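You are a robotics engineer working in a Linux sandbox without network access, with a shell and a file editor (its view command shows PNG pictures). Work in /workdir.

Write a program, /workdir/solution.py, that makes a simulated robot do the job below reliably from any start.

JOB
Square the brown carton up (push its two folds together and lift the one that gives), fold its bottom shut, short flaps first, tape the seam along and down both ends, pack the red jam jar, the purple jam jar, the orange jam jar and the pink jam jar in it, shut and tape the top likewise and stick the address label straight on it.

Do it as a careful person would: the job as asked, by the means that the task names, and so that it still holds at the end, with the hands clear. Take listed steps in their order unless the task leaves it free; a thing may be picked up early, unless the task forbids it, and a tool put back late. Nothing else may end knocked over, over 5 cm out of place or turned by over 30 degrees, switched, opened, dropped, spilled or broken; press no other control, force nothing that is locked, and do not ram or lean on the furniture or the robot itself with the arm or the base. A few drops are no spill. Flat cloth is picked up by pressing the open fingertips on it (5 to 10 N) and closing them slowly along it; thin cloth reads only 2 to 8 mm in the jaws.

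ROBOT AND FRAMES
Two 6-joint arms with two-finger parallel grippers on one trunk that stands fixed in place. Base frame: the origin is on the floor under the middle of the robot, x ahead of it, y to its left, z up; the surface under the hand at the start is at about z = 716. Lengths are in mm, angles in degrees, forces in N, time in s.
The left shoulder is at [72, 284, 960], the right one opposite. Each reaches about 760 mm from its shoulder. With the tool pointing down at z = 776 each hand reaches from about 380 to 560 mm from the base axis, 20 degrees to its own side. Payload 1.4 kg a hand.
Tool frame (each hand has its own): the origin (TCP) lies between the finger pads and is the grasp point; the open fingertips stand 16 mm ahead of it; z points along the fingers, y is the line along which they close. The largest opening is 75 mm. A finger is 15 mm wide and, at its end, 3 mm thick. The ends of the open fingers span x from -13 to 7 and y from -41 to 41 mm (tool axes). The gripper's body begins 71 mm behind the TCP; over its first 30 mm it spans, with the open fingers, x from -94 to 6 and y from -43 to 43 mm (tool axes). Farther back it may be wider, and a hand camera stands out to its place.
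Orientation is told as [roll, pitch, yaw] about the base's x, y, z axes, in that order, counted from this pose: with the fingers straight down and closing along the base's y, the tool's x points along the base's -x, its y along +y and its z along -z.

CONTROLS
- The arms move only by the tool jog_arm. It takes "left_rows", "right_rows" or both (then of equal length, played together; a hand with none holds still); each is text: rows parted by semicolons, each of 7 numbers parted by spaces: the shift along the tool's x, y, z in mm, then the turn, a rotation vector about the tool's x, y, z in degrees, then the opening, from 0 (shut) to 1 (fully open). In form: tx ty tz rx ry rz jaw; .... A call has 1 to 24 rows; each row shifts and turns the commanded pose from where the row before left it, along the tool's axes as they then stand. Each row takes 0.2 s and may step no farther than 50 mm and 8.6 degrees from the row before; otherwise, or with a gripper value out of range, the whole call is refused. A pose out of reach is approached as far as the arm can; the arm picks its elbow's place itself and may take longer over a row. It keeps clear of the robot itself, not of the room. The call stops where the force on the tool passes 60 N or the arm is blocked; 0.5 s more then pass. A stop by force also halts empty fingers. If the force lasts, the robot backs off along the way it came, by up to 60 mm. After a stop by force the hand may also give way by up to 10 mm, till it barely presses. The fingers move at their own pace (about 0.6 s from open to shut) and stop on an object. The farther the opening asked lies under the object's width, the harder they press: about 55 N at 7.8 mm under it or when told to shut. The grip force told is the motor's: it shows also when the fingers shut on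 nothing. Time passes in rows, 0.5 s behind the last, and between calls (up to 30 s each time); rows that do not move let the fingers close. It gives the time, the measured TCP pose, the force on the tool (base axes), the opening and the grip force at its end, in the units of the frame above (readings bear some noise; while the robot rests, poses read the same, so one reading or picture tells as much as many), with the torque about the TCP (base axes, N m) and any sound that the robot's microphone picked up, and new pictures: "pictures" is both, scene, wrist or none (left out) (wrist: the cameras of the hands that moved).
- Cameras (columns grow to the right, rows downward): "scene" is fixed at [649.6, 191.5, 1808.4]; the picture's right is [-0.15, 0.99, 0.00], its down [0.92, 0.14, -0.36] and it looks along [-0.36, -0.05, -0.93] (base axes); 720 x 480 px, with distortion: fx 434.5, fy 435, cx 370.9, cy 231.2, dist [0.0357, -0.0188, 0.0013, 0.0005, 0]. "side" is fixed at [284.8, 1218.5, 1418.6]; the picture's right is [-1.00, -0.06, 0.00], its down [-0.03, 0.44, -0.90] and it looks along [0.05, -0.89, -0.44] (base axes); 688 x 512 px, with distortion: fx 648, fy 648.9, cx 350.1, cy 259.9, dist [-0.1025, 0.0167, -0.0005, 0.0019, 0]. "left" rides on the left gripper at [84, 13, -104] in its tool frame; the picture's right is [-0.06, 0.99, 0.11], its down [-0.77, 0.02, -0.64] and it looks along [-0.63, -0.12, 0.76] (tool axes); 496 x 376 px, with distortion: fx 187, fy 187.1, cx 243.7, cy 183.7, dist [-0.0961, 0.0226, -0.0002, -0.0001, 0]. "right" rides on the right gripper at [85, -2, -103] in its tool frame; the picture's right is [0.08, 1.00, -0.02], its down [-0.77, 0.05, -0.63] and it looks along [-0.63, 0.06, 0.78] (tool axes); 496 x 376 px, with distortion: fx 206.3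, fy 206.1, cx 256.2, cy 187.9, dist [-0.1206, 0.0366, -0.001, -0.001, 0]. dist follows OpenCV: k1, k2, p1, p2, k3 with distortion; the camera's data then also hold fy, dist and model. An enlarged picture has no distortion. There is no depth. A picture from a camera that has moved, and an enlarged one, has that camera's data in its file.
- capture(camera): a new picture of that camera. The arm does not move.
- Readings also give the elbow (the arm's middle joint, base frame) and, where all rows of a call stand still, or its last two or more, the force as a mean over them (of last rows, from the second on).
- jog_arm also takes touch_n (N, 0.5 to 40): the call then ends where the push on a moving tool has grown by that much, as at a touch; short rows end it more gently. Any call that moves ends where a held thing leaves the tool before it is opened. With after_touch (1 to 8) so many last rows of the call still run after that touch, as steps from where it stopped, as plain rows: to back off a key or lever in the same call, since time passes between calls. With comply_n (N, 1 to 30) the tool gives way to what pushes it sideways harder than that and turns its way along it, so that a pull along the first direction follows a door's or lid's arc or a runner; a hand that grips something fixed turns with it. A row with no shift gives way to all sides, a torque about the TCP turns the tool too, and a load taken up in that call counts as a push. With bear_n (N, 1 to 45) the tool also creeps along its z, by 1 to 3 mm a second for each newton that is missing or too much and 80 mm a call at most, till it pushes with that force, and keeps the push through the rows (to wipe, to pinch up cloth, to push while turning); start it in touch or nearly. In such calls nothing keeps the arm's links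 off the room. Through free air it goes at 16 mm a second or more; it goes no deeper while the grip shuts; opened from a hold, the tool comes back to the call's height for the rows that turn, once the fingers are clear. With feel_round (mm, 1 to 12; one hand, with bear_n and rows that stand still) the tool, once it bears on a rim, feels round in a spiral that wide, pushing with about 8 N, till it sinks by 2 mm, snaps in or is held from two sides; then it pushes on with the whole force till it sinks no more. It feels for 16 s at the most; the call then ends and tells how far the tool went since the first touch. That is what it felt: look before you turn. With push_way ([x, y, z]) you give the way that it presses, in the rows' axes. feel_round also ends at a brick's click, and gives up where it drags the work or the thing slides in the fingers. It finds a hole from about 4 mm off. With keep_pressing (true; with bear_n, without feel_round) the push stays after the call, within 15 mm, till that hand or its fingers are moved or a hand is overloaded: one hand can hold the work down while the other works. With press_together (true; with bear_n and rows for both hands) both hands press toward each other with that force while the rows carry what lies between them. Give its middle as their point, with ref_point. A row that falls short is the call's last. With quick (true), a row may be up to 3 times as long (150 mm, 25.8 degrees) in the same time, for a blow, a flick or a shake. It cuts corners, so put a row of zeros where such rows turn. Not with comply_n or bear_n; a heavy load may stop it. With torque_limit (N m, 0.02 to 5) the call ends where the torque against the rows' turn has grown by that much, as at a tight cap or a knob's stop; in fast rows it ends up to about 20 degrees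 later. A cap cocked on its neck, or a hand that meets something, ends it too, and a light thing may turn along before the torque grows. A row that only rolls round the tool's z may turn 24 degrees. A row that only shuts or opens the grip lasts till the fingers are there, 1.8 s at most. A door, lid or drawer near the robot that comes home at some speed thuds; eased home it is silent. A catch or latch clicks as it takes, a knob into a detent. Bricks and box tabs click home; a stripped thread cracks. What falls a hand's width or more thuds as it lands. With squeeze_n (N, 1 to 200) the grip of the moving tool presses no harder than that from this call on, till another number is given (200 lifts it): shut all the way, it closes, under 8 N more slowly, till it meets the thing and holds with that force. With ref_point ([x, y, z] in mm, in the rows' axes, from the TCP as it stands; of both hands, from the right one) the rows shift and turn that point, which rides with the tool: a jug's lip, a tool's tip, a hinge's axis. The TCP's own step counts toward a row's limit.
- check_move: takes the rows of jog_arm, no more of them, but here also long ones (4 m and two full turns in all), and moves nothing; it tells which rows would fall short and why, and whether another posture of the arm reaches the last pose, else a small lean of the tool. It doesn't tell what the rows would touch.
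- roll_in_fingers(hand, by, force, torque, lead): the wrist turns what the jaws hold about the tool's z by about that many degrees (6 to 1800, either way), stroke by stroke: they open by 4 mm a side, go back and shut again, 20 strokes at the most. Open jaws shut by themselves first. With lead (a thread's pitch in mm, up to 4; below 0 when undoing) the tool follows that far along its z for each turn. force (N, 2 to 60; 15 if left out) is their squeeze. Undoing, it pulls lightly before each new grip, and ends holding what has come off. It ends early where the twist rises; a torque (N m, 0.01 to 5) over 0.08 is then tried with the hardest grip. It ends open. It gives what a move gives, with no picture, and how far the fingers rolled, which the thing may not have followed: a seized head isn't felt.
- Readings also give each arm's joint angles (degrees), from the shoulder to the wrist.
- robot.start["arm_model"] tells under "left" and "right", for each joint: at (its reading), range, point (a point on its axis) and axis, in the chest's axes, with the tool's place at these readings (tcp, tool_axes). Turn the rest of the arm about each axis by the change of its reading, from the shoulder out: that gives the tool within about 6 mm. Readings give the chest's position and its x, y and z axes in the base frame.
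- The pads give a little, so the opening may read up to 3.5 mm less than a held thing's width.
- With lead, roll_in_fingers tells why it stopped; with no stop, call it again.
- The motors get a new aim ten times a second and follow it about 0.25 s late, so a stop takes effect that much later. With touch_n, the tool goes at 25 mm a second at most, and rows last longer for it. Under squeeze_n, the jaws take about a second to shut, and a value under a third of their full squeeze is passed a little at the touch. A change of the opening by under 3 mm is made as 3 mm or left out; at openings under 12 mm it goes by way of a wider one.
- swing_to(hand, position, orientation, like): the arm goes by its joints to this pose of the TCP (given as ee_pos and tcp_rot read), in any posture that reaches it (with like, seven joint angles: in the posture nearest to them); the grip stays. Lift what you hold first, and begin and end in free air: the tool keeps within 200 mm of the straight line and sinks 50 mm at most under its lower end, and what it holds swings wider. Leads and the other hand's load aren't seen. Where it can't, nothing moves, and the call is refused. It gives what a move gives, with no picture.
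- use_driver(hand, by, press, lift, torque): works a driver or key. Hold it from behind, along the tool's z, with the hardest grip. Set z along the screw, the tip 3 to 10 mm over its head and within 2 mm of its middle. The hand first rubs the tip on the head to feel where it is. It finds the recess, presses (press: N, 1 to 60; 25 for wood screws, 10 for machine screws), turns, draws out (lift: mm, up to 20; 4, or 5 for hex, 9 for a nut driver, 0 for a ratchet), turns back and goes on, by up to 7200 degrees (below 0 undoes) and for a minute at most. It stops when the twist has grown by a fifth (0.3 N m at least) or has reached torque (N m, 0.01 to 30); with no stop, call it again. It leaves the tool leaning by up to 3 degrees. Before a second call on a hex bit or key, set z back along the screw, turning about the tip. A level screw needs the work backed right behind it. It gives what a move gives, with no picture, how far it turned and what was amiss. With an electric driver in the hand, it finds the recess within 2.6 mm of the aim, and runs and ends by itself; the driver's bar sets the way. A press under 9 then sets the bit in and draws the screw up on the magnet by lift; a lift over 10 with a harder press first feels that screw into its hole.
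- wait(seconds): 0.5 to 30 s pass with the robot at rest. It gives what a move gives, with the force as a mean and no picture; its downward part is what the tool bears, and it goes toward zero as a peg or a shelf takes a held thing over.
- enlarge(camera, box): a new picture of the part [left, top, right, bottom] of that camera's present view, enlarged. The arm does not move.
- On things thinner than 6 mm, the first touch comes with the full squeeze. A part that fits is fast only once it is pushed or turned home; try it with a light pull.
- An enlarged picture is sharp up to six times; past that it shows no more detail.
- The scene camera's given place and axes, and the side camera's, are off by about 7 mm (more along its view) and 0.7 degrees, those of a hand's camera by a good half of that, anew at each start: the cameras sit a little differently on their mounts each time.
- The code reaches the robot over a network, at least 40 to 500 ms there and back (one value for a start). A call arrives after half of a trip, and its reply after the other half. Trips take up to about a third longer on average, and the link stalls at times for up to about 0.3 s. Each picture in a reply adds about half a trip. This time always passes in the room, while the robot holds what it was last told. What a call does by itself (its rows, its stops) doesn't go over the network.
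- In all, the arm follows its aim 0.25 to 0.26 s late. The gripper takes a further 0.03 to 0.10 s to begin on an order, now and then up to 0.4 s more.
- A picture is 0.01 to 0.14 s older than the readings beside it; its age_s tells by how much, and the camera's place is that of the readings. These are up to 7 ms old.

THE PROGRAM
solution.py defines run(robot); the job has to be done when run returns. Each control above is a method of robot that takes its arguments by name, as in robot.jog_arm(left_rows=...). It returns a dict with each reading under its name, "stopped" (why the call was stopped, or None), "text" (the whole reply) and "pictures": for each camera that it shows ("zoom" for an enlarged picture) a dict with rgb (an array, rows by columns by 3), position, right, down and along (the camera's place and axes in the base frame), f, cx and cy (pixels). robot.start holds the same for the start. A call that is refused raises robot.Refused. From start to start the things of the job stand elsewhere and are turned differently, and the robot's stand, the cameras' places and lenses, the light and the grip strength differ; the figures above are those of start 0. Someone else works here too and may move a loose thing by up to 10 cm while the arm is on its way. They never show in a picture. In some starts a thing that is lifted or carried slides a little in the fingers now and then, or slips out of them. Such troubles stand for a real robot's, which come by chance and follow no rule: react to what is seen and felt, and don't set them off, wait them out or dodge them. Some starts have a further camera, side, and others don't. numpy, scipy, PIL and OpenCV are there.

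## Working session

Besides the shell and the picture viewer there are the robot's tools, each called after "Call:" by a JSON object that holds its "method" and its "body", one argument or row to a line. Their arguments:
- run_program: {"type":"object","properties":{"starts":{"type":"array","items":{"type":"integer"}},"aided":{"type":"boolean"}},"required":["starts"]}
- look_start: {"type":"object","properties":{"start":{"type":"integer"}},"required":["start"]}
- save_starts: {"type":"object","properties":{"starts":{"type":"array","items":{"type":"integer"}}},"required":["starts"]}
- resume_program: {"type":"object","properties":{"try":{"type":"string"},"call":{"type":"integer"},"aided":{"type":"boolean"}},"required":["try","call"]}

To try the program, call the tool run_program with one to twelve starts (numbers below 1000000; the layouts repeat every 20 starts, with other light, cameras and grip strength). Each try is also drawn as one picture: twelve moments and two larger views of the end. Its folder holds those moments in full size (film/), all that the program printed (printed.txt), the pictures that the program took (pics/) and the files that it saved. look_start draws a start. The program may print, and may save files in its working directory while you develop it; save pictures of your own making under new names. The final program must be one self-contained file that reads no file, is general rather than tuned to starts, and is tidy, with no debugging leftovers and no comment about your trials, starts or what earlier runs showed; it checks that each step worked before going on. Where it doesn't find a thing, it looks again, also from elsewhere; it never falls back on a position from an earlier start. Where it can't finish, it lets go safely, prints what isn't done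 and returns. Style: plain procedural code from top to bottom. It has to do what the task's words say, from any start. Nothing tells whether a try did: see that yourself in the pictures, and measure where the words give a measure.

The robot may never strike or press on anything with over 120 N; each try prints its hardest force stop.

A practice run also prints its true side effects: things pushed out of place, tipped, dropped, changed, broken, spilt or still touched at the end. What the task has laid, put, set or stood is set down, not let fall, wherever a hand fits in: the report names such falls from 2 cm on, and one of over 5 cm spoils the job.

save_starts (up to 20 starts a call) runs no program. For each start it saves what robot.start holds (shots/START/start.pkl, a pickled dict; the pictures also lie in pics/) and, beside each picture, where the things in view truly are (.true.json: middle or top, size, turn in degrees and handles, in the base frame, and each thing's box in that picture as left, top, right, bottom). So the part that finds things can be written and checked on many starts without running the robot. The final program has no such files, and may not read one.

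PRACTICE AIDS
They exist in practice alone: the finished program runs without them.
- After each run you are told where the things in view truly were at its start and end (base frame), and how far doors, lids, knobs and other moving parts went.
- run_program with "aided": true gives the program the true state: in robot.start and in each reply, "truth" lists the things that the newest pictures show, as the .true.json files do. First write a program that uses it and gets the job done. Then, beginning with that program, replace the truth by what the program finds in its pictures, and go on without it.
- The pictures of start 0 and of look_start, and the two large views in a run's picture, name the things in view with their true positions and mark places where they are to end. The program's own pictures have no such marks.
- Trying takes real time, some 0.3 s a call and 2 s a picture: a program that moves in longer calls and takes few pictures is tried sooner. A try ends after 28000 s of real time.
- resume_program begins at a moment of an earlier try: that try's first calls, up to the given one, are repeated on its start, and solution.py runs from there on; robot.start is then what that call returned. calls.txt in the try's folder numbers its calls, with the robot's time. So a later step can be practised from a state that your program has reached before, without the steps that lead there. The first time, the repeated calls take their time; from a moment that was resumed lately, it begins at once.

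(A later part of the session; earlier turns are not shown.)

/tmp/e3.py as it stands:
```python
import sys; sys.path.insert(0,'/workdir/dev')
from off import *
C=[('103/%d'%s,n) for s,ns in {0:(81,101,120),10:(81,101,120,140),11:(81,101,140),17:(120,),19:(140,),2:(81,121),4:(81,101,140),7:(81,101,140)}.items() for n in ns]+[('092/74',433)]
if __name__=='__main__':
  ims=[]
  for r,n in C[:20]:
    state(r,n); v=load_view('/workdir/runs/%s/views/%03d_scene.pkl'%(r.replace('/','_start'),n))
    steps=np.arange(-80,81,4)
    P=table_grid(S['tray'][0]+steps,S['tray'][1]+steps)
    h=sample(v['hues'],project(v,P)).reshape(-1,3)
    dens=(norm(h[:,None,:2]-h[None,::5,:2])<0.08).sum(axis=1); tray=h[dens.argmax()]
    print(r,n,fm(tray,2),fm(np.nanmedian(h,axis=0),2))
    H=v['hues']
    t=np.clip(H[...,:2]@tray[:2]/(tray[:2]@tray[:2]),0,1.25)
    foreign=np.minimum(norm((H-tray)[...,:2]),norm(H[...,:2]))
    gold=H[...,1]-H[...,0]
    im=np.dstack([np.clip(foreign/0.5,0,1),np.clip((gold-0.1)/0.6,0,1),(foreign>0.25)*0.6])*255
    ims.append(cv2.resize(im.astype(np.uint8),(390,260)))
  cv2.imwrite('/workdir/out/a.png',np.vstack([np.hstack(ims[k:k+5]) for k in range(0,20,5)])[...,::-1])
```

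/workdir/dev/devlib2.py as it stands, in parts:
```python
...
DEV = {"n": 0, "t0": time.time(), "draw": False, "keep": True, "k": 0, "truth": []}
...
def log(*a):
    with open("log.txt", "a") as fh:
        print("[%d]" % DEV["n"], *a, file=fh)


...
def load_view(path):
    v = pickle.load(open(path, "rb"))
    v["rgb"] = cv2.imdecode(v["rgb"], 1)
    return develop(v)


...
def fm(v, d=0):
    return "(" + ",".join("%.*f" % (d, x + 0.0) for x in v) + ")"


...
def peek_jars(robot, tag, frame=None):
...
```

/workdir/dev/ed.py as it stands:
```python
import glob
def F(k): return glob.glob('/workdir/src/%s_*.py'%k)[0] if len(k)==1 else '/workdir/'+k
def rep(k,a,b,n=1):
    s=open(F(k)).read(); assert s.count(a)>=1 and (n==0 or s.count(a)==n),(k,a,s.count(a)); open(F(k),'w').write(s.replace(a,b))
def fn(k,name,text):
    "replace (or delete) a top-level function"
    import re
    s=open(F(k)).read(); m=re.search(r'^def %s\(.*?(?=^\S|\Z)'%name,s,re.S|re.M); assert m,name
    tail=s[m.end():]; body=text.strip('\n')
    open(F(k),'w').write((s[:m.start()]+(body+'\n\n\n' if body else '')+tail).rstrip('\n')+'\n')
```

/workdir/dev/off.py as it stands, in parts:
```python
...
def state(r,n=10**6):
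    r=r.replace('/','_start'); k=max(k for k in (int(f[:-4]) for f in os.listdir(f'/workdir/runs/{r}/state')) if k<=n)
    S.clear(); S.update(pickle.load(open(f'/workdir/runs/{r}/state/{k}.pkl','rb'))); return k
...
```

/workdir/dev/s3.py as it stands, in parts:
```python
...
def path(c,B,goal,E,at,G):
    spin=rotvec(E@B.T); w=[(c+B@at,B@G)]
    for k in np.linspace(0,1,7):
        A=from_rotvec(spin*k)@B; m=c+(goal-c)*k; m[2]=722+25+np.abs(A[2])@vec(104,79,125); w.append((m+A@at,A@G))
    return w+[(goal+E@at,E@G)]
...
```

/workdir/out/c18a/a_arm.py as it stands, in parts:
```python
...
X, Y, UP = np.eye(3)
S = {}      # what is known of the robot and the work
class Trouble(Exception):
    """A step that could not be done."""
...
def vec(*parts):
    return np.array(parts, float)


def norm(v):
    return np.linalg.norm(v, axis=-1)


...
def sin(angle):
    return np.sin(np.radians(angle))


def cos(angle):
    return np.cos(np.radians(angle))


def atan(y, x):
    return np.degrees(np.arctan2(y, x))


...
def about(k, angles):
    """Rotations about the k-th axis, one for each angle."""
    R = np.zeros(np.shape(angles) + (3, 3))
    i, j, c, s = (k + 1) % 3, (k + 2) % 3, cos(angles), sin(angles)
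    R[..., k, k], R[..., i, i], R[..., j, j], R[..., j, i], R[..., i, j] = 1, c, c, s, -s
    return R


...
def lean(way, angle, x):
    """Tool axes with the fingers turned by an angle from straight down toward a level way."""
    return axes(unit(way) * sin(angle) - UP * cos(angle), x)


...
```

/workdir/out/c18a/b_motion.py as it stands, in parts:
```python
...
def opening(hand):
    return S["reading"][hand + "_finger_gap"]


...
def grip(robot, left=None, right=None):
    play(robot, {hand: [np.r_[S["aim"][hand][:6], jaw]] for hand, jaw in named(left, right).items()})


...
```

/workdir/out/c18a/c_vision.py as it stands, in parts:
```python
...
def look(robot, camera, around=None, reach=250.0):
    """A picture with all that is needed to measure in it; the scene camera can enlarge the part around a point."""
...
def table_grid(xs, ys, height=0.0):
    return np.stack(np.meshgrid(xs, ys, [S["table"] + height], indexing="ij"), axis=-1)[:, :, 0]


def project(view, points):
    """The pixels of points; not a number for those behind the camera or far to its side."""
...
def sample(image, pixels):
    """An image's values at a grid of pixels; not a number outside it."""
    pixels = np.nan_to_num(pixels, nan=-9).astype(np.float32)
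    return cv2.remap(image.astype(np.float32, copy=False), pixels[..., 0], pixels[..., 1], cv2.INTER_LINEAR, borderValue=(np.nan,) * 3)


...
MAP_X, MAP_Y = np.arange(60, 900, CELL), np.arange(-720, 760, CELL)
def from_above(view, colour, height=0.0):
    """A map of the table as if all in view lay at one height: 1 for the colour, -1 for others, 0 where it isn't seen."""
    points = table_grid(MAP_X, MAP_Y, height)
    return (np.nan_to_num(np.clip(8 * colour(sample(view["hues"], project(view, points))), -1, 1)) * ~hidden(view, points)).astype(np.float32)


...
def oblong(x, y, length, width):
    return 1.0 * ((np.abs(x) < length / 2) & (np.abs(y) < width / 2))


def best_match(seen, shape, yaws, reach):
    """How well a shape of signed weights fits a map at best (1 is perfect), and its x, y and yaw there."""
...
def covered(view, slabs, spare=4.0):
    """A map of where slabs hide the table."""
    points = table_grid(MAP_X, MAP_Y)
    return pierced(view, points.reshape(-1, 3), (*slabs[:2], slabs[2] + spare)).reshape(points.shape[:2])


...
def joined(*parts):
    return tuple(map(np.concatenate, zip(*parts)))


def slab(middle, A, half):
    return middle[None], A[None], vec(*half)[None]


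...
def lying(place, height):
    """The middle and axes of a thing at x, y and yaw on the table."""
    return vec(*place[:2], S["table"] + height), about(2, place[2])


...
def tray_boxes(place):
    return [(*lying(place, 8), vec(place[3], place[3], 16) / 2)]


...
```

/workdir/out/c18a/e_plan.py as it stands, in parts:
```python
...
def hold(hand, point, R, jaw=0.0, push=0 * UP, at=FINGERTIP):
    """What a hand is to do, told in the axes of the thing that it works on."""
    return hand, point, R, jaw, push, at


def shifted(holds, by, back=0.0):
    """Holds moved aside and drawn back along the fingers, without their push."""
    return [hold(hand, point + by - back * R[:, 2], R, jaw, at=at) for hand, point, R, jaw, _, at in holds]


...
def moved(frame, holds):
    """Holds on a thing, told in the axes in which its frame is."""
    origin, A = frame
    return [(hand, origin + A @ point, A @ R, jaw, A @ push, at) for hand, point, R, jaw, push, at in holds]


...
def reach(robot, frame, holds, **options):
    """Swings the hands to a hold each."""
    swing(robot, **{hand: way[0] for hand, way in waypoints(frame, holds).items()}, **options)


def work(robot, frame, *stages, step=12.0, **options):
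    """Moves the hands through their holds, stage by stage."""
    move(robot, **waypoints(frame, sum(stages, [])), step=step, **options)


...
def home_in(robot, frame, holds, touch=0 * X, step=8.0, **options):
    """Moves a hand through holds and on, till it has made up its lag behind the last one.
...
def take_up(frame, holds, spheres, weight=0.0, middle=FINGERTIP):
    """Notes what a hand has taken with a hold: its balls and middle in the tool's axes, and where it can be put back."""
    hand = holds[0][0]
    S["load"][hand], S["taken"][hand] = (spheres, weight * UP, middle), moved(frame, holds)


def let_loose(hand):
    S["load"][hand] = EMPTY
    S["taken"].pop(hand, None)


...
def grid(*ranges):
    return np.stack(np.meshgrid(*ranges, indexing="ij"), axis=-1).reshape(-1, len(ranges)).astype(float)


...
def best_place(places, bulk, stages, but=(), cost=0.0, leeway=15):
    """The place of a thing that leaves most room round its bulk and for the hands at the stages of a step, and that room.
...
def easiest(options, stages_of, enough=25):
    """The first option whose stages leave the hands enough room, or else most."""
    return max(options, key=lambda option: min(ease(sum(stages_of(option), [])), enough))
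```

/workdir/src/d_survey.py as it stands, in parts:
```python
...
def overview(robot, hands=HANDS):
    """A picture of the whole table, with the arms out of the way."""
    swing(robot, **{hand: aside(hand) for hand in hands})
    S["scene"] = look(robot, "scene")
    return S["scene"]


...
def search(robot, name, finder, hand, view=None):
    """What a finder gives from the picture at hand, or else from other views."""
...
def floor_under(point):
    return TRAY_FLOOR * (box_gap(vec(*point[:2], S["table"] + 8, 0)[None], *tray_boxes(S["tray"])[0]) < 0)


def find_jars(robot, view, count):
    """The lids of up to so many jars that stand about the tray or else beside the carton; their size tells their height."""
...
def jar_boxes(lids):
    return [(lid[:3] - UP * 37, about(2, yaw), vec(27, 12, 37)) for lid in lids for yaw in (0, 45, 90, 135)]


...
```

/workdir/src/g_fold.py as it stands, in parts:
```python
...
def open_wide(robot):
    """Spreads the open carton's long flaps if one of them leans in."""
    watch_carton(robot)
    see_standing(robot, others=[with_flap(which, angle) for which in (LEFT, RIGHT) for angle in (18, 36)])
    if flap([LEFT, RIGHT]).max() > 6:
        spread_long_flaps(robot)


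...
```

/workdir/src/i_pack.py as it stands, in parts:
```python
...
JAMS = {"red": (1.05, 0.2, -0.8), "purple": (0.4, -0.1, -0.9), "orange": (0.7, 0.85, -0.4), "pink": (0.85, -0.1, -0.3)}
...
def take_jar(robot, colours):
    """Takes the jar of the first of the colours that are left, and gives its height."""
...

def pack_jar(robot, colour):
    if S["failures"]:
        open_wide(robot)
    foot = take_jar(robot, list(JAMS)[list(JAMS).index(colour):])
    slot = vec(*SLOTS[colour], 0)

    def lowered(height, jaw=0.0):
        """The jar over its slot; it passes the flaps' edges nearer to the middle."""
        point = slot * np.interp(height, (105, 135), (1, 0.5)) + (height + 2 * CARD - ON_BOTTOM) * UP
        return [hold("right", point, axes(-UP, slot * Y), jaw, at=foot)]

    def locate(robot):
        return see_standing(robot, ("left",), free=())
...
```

View /workdir/out/a.png

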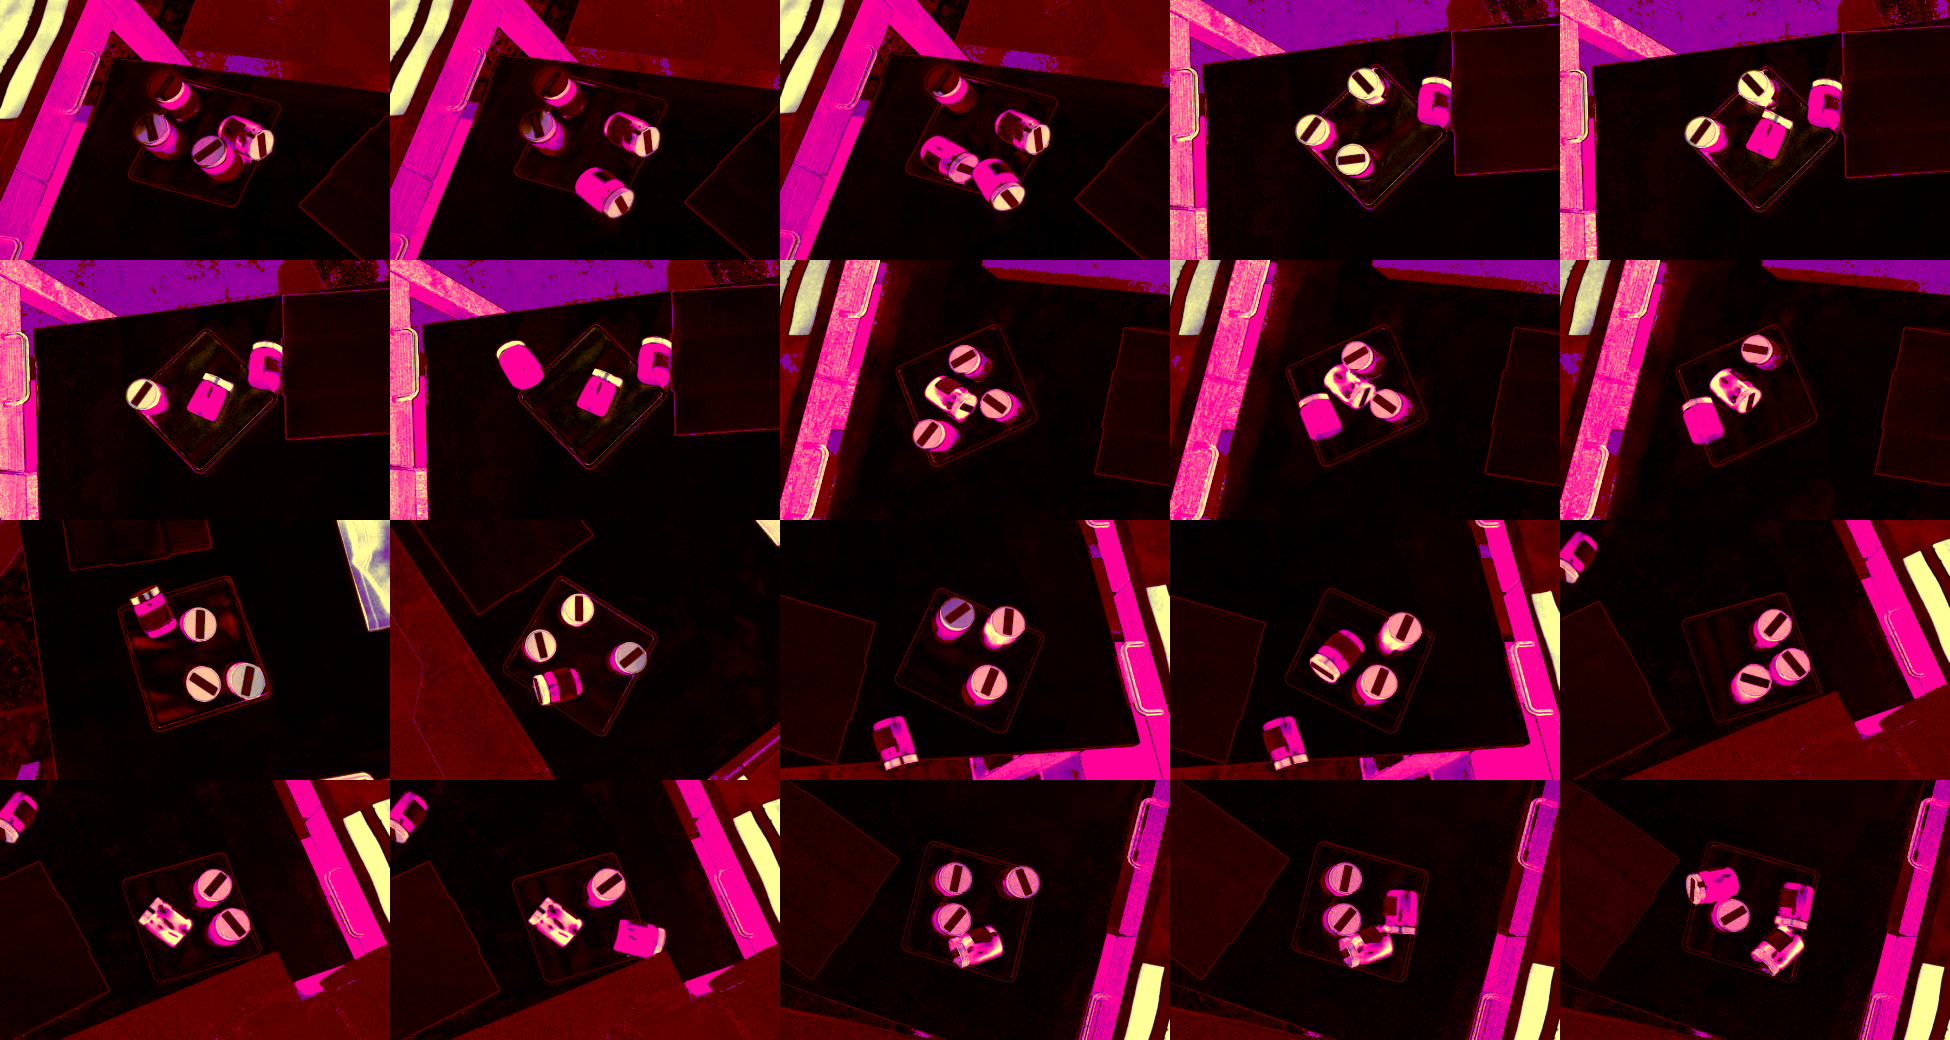

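```bash
cd /workdir && python3 - <<'E'
import sys; sys.path.insert(0,'dev')
from ed import *
rep('i','''def pack_jar(robot, colour):
    if S["failures"]:
        open_wide(robot)
    foot = take_jar(robot, list(JAMS)[list(JAMS).index(colour):])
''','''def find_fallen_jar(view):
    """The x and y of a jar that lies on its side and the way to its lid, or None."""
    def foreign(hues):
        return np.minimum(norm((hues - tray)[..., :2]), norm(hues[..., :2])) * 4 - 0.4

    def gold(hues):
        return np.minimum(hues[..., 1] - hues[..., 0] - 0.2, 0.55 - hues[..., 0])

    tray = np.nanmedian(sample(view["hues"], project(view, table_grid(*S["tray"][:2, None] + np.arange(-80, 81, 4)))), axis=(0, 1))
    known = joined(*[slab(*box) for name, boxes in S["things"].items() if name != "tray" for box in boxes])
    free = (S["on table"] > 8) & ~covered(dict(view, eye=view["eye"] - 30 * UP), (known[0] - 30 * UP, *known[1:]), 1)
    score, place = best_match(from_above(view, foreign, 30) * free, lambda x, y: 3 * oblong(x, y, 68, 50) - oblong(x, y, 84, 66), np.arange(0, 180, 15), 56)
    offsets = (table_grid(MAP_X, MAP_Y) - place)[(from_above(view, gold, 30) > 0) & free, :2]
    offsets = offsets[norm(offsets) < 46]
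    log("fallen %.2f" % score, fm(place), len(offsets))  #DEV
    return vec(*place[:2], atan(*offsets.mean(axis=0)[::-1])) if score > 0.45 and len(offsets) > 8 else None


def stand_jar_up(robot, place):
    """Takes a lying jar across its middle, tilts it nearly upright on a free spot and lets it settle."""
    def grasp(side, slant, jaw=1.0):
        return [hold("right", 8 * X, lean(-X, slant, side * X), jaw, at=vec(-2, 0, 1))]

    frame = lying(place, floor_under(place) + 26)
    side, slant = easiest(grid((-1, 1), (28, 35, 21)), lambda option: [moved(frame, shifted(grasp(*option), rise * UP)) for rise in (0, 80)])
    reach(robot, frame, shifted(grasp(side, slant), 80 * UP))
    home_in(robot, frame, shifted(grasp(side, slant), 50 * UP))
    work(robot, frame, grasp(side, slant), step=8)
    grip(robot, right=0.0)
    peek_jars(robot, "across %d %d" % (side, slant))  #DEV
    if not 42 < opening("right") < 56:
        raise Trouble("the fallen jar was missed")
    take_up(frame, grasp(side, slant, 0.0), vec(0, 0, 0, 42)[None], 1.4, 0 * X)
    work(robot, frame, shifted(grasp(side, slant, 0.0), 80 * UP))
    tilted = UP * (33 * cos(45 - slant) + 25 * sin(45 - slant)), about(1, -45 - slant)
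    held, around = (moved(tilted, grasp(side, slant, jaw)) for jaw in (0.0, 1.0))
    places = grid(*S["tray"][:2, None] + np.arange(-180, 181, 15), np.arange(-180, 180, 15))
    goal = lying(best_place(places, vec(0, 0, 0, 35)[None], [around, shifted(around, 70 * UP)])[0], 0)
    reach(robot, goal, shifted(held, 70 * UP), step=22)
    work(robot, goal, held, step=6)
    let_loose("right")
    grip(robot, right=1.0)
    work(robot, goal, shifted(around, 70 * UP, 20))


def pack_jar(robot, colour):
    colours = list(JAMS)[list(JAMS).index(colour):]
    if S["failures"]:
        open_wide(robot)
        pick_up_fallen(robot, len(colours))
    foot = take_jar(robot, colours)
''')
rep('i','''def pack_jar(robot, colour):''','''def pick_up_fallen(robot, count):
    """Stands jars up till so many stand, or no more are seen to lie."""
    for _ in range(count):
        view = overview(robot)
        S["tray"] = search(robot, "tray", find_tray, "right", view)
        lids = find_jars(robot, view, count)
        S["things"].update(tray=tray_boxes(S["tray"]), jars=jar_boxes(lids))
        place = find_fallen_jar(look(robot, "scene", lying(S["tray"], 0)[0], 380))
        if len(lids) == count or place is None:
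            return
        stand_jar_up(robot, place)


def pack_jar(robot, colour):''')
E
cat > /tmp/e4.py <<'E'
import sys; sys.path.insert(0,'/tmp')
from e3 import *
import off
off.tell_lid=lambda *a:None
off.log=lambda *a: print(*a,end=' ')
for r,n in C+[('103/17',81),('103/19',81)]:
    state(r,n); f='/workdir/runs/%s/views/%%03d_scene.pkl'%r.replace('/','_start'); v=load_view(f%n); w=load_view(f%(n-1))
    T=[t for t in w['truth'] if t['name']=='jam jar']
    off.look=lambda *a: v
    lids=find_jars(None,v,4 if r!='092/74' else 1)
    S['things'].update(jars=jar_boxes(lids))
    print(r,n,len(lids),sum(t['tilt']<30 for t in T),end=' ')
    for vv in (w,v):
        p=find_fallen_jar(vv)
        if p is not None:
            t=min(T,key=lambda t:norm(p[:2]-t['centre'][:2])); print('t%d'%t['tilt'],fm(p[:2]-t['centre'][:2]),'y%d/%d'%(p[2],t['yaw']),end=' | ')
    print()
E
python3 /tmp/e4.py
```

```text
103/0 81 4 3 fallen 0.32 (240,-356,90) 0 fallen 0.40 (244,-352,75) 0 
103/0 101 3 2 fallen 0.67 (344,-376,150) 0 fallen 0.69 (256,-324,60) 84 t81 (2,14) y74/-7 | 
103/0 120 2 1 fallen 0.69 (256,-320,0) 63 t81 (2,18) y53/-7 | fallen 0.68 (320,-424,60) 30 t90 (4,20) y2/157 | 
103/10 81 3 3 fallen 0.73 (368,-88,0) 18 t102 (3,-7) y171/-7 | fallen 0.75 (372,-84,0) 18 t102 (7,-3) y176/-7 | 
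103/10 101 2 2 fallen 0.75 (412,-176,150) 48 t90 (0,-4) y145/-118 | fallen 0.78 (408,-176,150) 37 t90 (-4,-4) y135/-118 | 
103/10 120 1 1 fallen 0.75 (408,-176,150) 52 t90 (-4,-4) y144/-118 | fallen 0.79 (408,-176,150) 44 t90 (-4,-4) y139/-118 | 
103/10 140 1 0 fallen 0.76 (408,-176,150) 52 t90 (-4,-4) y144/-118 | fallen 0.79 (408,-176,150) 41 t90 (-4,-4) y142/-118 | 
103/11 81 4 3 fallen 0.47 (356,-504,60) 0 fallen 0.45 (356,-500,60) 0 
103/11 101 2 2 fallen 0.70 (400,-516,30) 6 fallen 0.77 (400,-516,30) 13 t90 (5,4) y-140/-57 | 
103/11 140 1 1 fallen 0.79 (584,-388,75) 31 t90 (-4,-5) y72/-21 | fallen 0.80 (348,-492,60) 28 t90 (0,-5) y65/149 | 
103/17 120 3 3 fallen 0.68 (416,-356,15) 22 t82 (-7,16) y95/17 | fallen 0.71 (424,-364,105) 30 t82 (1,8) y115/17 | 
103/19 140 3 3 fallen 0.79 (392,-264,165) 33 t84 (7,2) y168/73 | fallen 0.76 (388,-264,165) 44 t84 (3,2) y169/73 | 
103/2 81 3 3 fallen 0.70 (312,-148,105) 0 fallen 0.69 (304,-148,0) 0 
103/2 121 2 2 fallen 0.75 (436,-276,135) 33 t90 (10,-13) y123/36 | fallen 0.78 (436,-272,135) 48 t90 (10,-9) y125/36 | 
103/4 81 3 3 fallen 0.74 (660,4,75) 0 fallen 0.77 (144,-444,90) 0 
103/4 101 2 2 fallen 0.75 (660,4,75) 0 fallen 0.76 (144,-444,90) 0 
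103/4 140 1 1 fallen 0.75 (660,4,75) 0 fallen 0.73 (276,-336,30) 33 t90 (-2,-3) y31/119 | 
103/7 81 3 3 fallen 0.68 (316,-480,120) 30 t90 (-1,-9) y119/-150 | fallen 0.72 (312,-468,120) 41 t90 (-5,3) y125/-150 | 
103/7 101 2 2 fallen 0.75 (384,-520,15) 16 t90 (1,-2) y-162/-83 | fallen 0.81 (384,-520,15) 24 t90 (1,-2) y-164/-83 | 
103/7 140 1 1 fallen 0.77 (396,-524,0) 27 t90 (1,-1) y179/-92 | fallen 0.87 (396,-524,0) 34 t90 (1,-1) y179/-92 | 
092/74 433 0 3 fallen 0.81 (408,-412,90) 30 t90 (1,-7) y100/-177 | fallen 0.82 (408,-408,90) 34 t90 (1,-3) y97/-177 | 
103/17 81 4 4 fallen 0.32 (504,512,15) 0 fallen 0.28 (408,-416,15) 0 
103/19 81 4 4 fallen 0.33 (488,692,0) 1 fallen 0.12 (484,-176,15) 0 
```

```bash
cd /workdir && ./mk && wc -l src/*.py && cat src/i_pack.py
```

```text
   202 src/a_arm.py
   331 src/b_motion.py
   427 src/c_vision.py
   165 src/d_survey.py
   140 src/e_plan.py
   173 src/f_square.py
   400 src/g_fold.py
   193 src/h_tape.py
   170 src/i_pack.py
   124 src/j_label.py
   106 src/k_job.py
  2431 total


# ---------------------------------------------------------------- packing the jars

JAMS = {"red": (1.05, 0.2, -0.8), "purple": (0.4, -0.1, -0.9), "orange": (0.7, 0.85, -0.4), "pink": (0.85, -0.1, -0.3)}
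SLOTS = {"red": (46, 36), "purple": (46, -36), "orange": (-46, 36), "pink": (-46, -36)}
ON_LID = vec(-2, 0, -3)


def jam_samples(view, lids, lid):
    """The colours that a picture shows of a jar's side, between its lid and its paper band."""
    toward = atan(*(view["eye"] - lid[:3])[1::-1]) + np.linspace(-45, 45, 9)
    points = lid[:3] + lid[3] * np.array([(1.08 * cos(angle), 1.08 * sin(angle), -down) for angle in toward for down in (0.75, 0.9, 1.05)])
    nearer = jar_boxes([one for one in lids if norm(one[:3] - view["eye"]) < norm(lid[:3] - view["eye"])])
    seen = in_sight(view, points) & ~pierced(view, points, joined(disc(lid[:3] - 10 * UP, lid[3] + 3), carton_slabs(S["carton"]), *[slab(*box) for box in nearer]))
    return sample(view["hues"], project(view, points[None]))[0][seen]


def first_jar(robot, lids, colours):
    """The lid of the jar with the first of the colours. One jam that stays hidden is told from the others."""
    def mismatch(order):
        return sum(norm(np.median(samples[k], axis=0) - JAMS[colour]) ** 2 for k, colour in zip(order, colours) if len(samples[k]) >= 12)

    if len(lids) == 1:
        return lids[0]
    views = []
    for unseen, count in enumerate((3, 6)):
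        for q in survey_postures(robot, "right", np.array(lids)[:, :3] - 20 * UP, (0.5, 0.7), 260, count):
            swing(robot, right=(*forward("right", q), 0.0))
            views.append(look(robot, "right"))
        samples = [np.vstack([jam_samples(view, lids, lid) for view in views]) for lid in lids]
        if sum(len(some) < 12 for some in samples) <= unseen:
            log("jams", *[fm(lid[:2]) + fm(np.median(k, axis=0) * 100) + str(len(k)) for lid, k in zip(lids, samples) if len(k)], fm(sorted(map(mismatch, itertools.permutations(range(len(lids)))))[:2], 2))  #DEV
            return lids[min(itertools.permutations(range(len(lids))), key=mismatch)[0]]
    raise Trouble("the jams' colours cannot be seen")


def jar_grasp(lid):
    """The tool's axes for taking a jar by its lid, as upright as the reach and the neighbours allow."""
    def merit(option):
        R = about(2, option[0]) @ about(1, option[1]) @ about(0, option[2]) @ DOWN_POSE
        least = ease([hold("right", lid[:3] + UP * rise, R, 1.0, at=ON_LID) for rise in (0, 28)], ())
        return min(least, 16) + min(least, 24) / 4 - norm(option[1:]) / 2 - abs(wrap(option[0])) / 100, R

    best = max(grid(np.arange(-180, 180, 12), (0, 5, -5, 10, -10, 16, -16), (0, 6, -6)), key=lambda option: merit(option)[0])
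    log("grasp", fm(best), "%.0f" % merit(best)[0])  #DEV
    return merit(best)[1]


def take_jar(robot, colours):
    """Takes the jar of the first of the colours that are left, and gives its height."""
    for _ in range(4):
        lids = see_jars(robot, overview(robot), len(colours))
        lid = first_jar(robot, lids, colours)
        others = jar_boxes([one for one in lids if one is not lid])
        S["things"]["jars"] = others
        R = jar_grasp(lid)
        S["things"]["jars"] = jar_boxes(lids)
        swing(robot, watching("left", carton_frame()[0], 40), tip("right", lid[:3] + 55 * UP, R, 1.0))
        again = find_lids(look(robot, "right"), lid, 45, lid[2] - S["table"], lid[3] + np.arange(-0.5, 2.1, 0.5))
        if again and norm(again[0][:2] - lid[:2]) < 25:
            break
    else:
        raise Trouble("the jar does not stay in its place")
    # The hand's camera judges best across its view.
    lid[:2] += (R @ ((again[0] - lid)[:3] @ R * (0.5, 1, 0)))[:2]
    height, around = JAR_SHAPE * lid[3], [hold("right", lid[:3], R, 1.0, at=ON_LID)]
    home_in(robot, ROOM, shifted(around, 28 * UP))
    work(robot, ROOM, around, step=8)
    grip(robot, right=0.0)
    peek_jars(robot, "gripped")  #DEV
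    if abs(opening("right") - 2 * lid[3]) > 7:
        raise Trouble("the jar was missed")
    S["things"]["jars"] = others
    take_up(ROOM, [hold("right", lid[:3], R, at=ON_LID)], np.array([(*ON_LID - down * R[2], lid[3] + 4) for down in (22, height - 22)]), 1.4, -30 * R[2])
    work(robot, ROOM, [hold("right", lid[:3] + UP * rise, R, at=ON_LID) for rise in (28, 98)])
    work(robot, ROOM, [hold("right", lid[:3] + 100 * UP + from_beam("right"), R, at=ON_LID)])
    return ON_LID - height * R[2]


def find_fallen_jar(view):
    """The x and y of a jar that lies on its side and the way to its lid, or None."""
    def foreign(hues):
        return np.minimum(norm((hues - tray)[..., :2]), norm(hues[..., :2])) * 4 - 0.4

    def gold(hues):
        return np.minimum(hues[..., 1] - hues[..., 0] - 0.2, 0.55 - hues[..., 0])

    tray = np.nanmedian(sample(view["hues"], project(view, table_grid(*S["tray"][:2, None] + np.arange(-80, 81, 4)))), axis=(0, 1))
    known = joined(*[slab(*box) for name, boxes in S["things"].items() if name != "tray" for box in boxes])
    free = (S["on table"] > 8) & ~covered(dict(view, eye=view["eye"] - 30 * UP), (known[0] - 30 * UP, *known[1:]), 1)
    score, place = best_match(from_above(view, foreign, 30) * free, lambda x, y: 3 * oblong(x, y, 68, 50) - oblong(x, y, 84, 66), np.arange(0, 180, 15), 56)
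    offsets = (table_grid(MAP_X, MAP_Y) - place)[(from_above(view, gold, 30) > 0) & free, :2]
    offsets = offsets[norm(offsets) < 46]
    log("fallen %.2f" % score, fm(place), len(offsets))  #DEV
    return vec(*place[:2], atan(*offsets.mean(axis=0)[::-1])) if score > 0.45 and len(offsets) > 8 else None


def stand_jar_up(robot, place):
    """Takes a lying jar across its middle, tilts it nearly upright on a free spot and lets it settle."""
    def grasp(side, slant, jaw=1.0):
        return [hold("right", 8 * X, lean(-X, slant, side * X), jaw, at=vec(-2, 0, 1))]

    frame = lying(place, floor_under(place) + 26)
    side, slant = easiest(grid((-1, 1), (28, 35, 21)), lambda option: [moved(frame, shifted(grasp(*option), rise * UP)) for rise in (0, 80)])
    reach(robot, frame, shifted(grasp(side, slant), 80 * UP))
    home_in(robot, frame, shifted(grasp(side, slant), 50 * UP))
    work(robot, frame, grasp(side, slant), step=8)
    grip(robot, right=0.0)
    peek_jars(robot, "across %d %d" % (side, slant))  #DEV
    if not 42 < opening("right") < 56:
        raise Trouble("the fallen jar was missed")
    take_up(frame, grasp(side, slant, 0.0), vec(0, 0, 0, 42)[None], 1.4, 0 * X)
    work(robot, frame, shifted(grasp(side, slant, 0.0), 80 * UP))
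    tilted = UP * (33 * cos(45 - slant) + 25 * sin(45 - slant)), about(1, -45 - slant)
    held, around = (moved(tilted, grasp(side, slant, jaw)) for jaw in (0.0, 1.0))
    places = grid(*S["tray"][:2, None] + np.arange(-180, 181, 15), np.arange(-180, 180, 15))
    goal = lying(best_place(places, vec(0, 0, 0, 35)[None], [around, shifted(around, 70 * UP)])[0], 0)
    reach(robot, goal, shifted(held, 70 * UP), step=22)
    work(robot, goal, held, step=6)
    let_loose("right")
    grip(robot, right=1.0)
    work(robot, goal, shifted(around, 70 * UP, 20))


def pick_up_fallen(robot, count):
    """Stands jars up till so many stand, or no more are seen to lie."""
    for _ in range(count):
        view = overview(robot)
        S["tray"] = search(robot, "tray", find_tray, "right", view)
        lids = find_jars(robot, view, count)
        S["things"].update(tray=tray_boxes(S["tray"]), jars=jar_boxes(lids))
        place = find_fallen_jar(look(robot, "scene", lying(S["tray"], 0)[0], 380))
        if len(lids) == count or place is None:
            return
        stand_jar_up(robot, place)


def pack_jar(robot, colour):
    colours = list(JAMS)[list(JAMS).index(colour):]
    if S["failures"]:
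        open_wide(robot)
        pick_up_fallen(robot, len(colours))
    foot = take_jar(robot, colours)
    slot = vec(*SLOTS[colour], 0)

    def lowered(height, jaw=0.0):
        """The jar over its slot; it passes the flaps' edges nearer to the middle."""
        point = slot * np.interp(height, (105, 135), (1, 0.5)) + (height + 2 * CARD - ON_BOTTOM) * UP
        return [hold("right", point, axes(-UP, slot * Y), jaw, at=foot)]

    def locate(robot):
        return see_standing(robot, ("left",), free=())

    frame = approach(robot, locate(robot), lowered(192), locate)
    home_in(robot, frame, lowered(188))
    home_in(robot, frame, sum(map(lowered, np.linspace(165, 45, 5)), []), step=12)
    work(robot, frame, lowered(20), lowered(-2), step=8)
    peek_jars(robot, "in", frame)  #DEV
    if opening("right") < 35:
        raise Trouble("the jar was lost")
    let_loose("right")
    work(robot, frame, lowered(0))
    jaw = (opening("right") + 14) / 75
    grip(robot, right=jaw)
    work(robot, frame, *[lowered(height, jaw) for height in np.linspace(25, 160, 6)], step=15)
    peek_jars(robot, "out", frame)  #DEV
    middle, A = see_standing(robot, (), ("left",))
    lid = middle + A @ slot, 30, norm(foot - ON_LID) + 2 * CARD
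    search(robot, "packed jar", lambda _, view: find_lids(view, *lid, clearness=0.38) or None, "right", look(robot, "right"))
```

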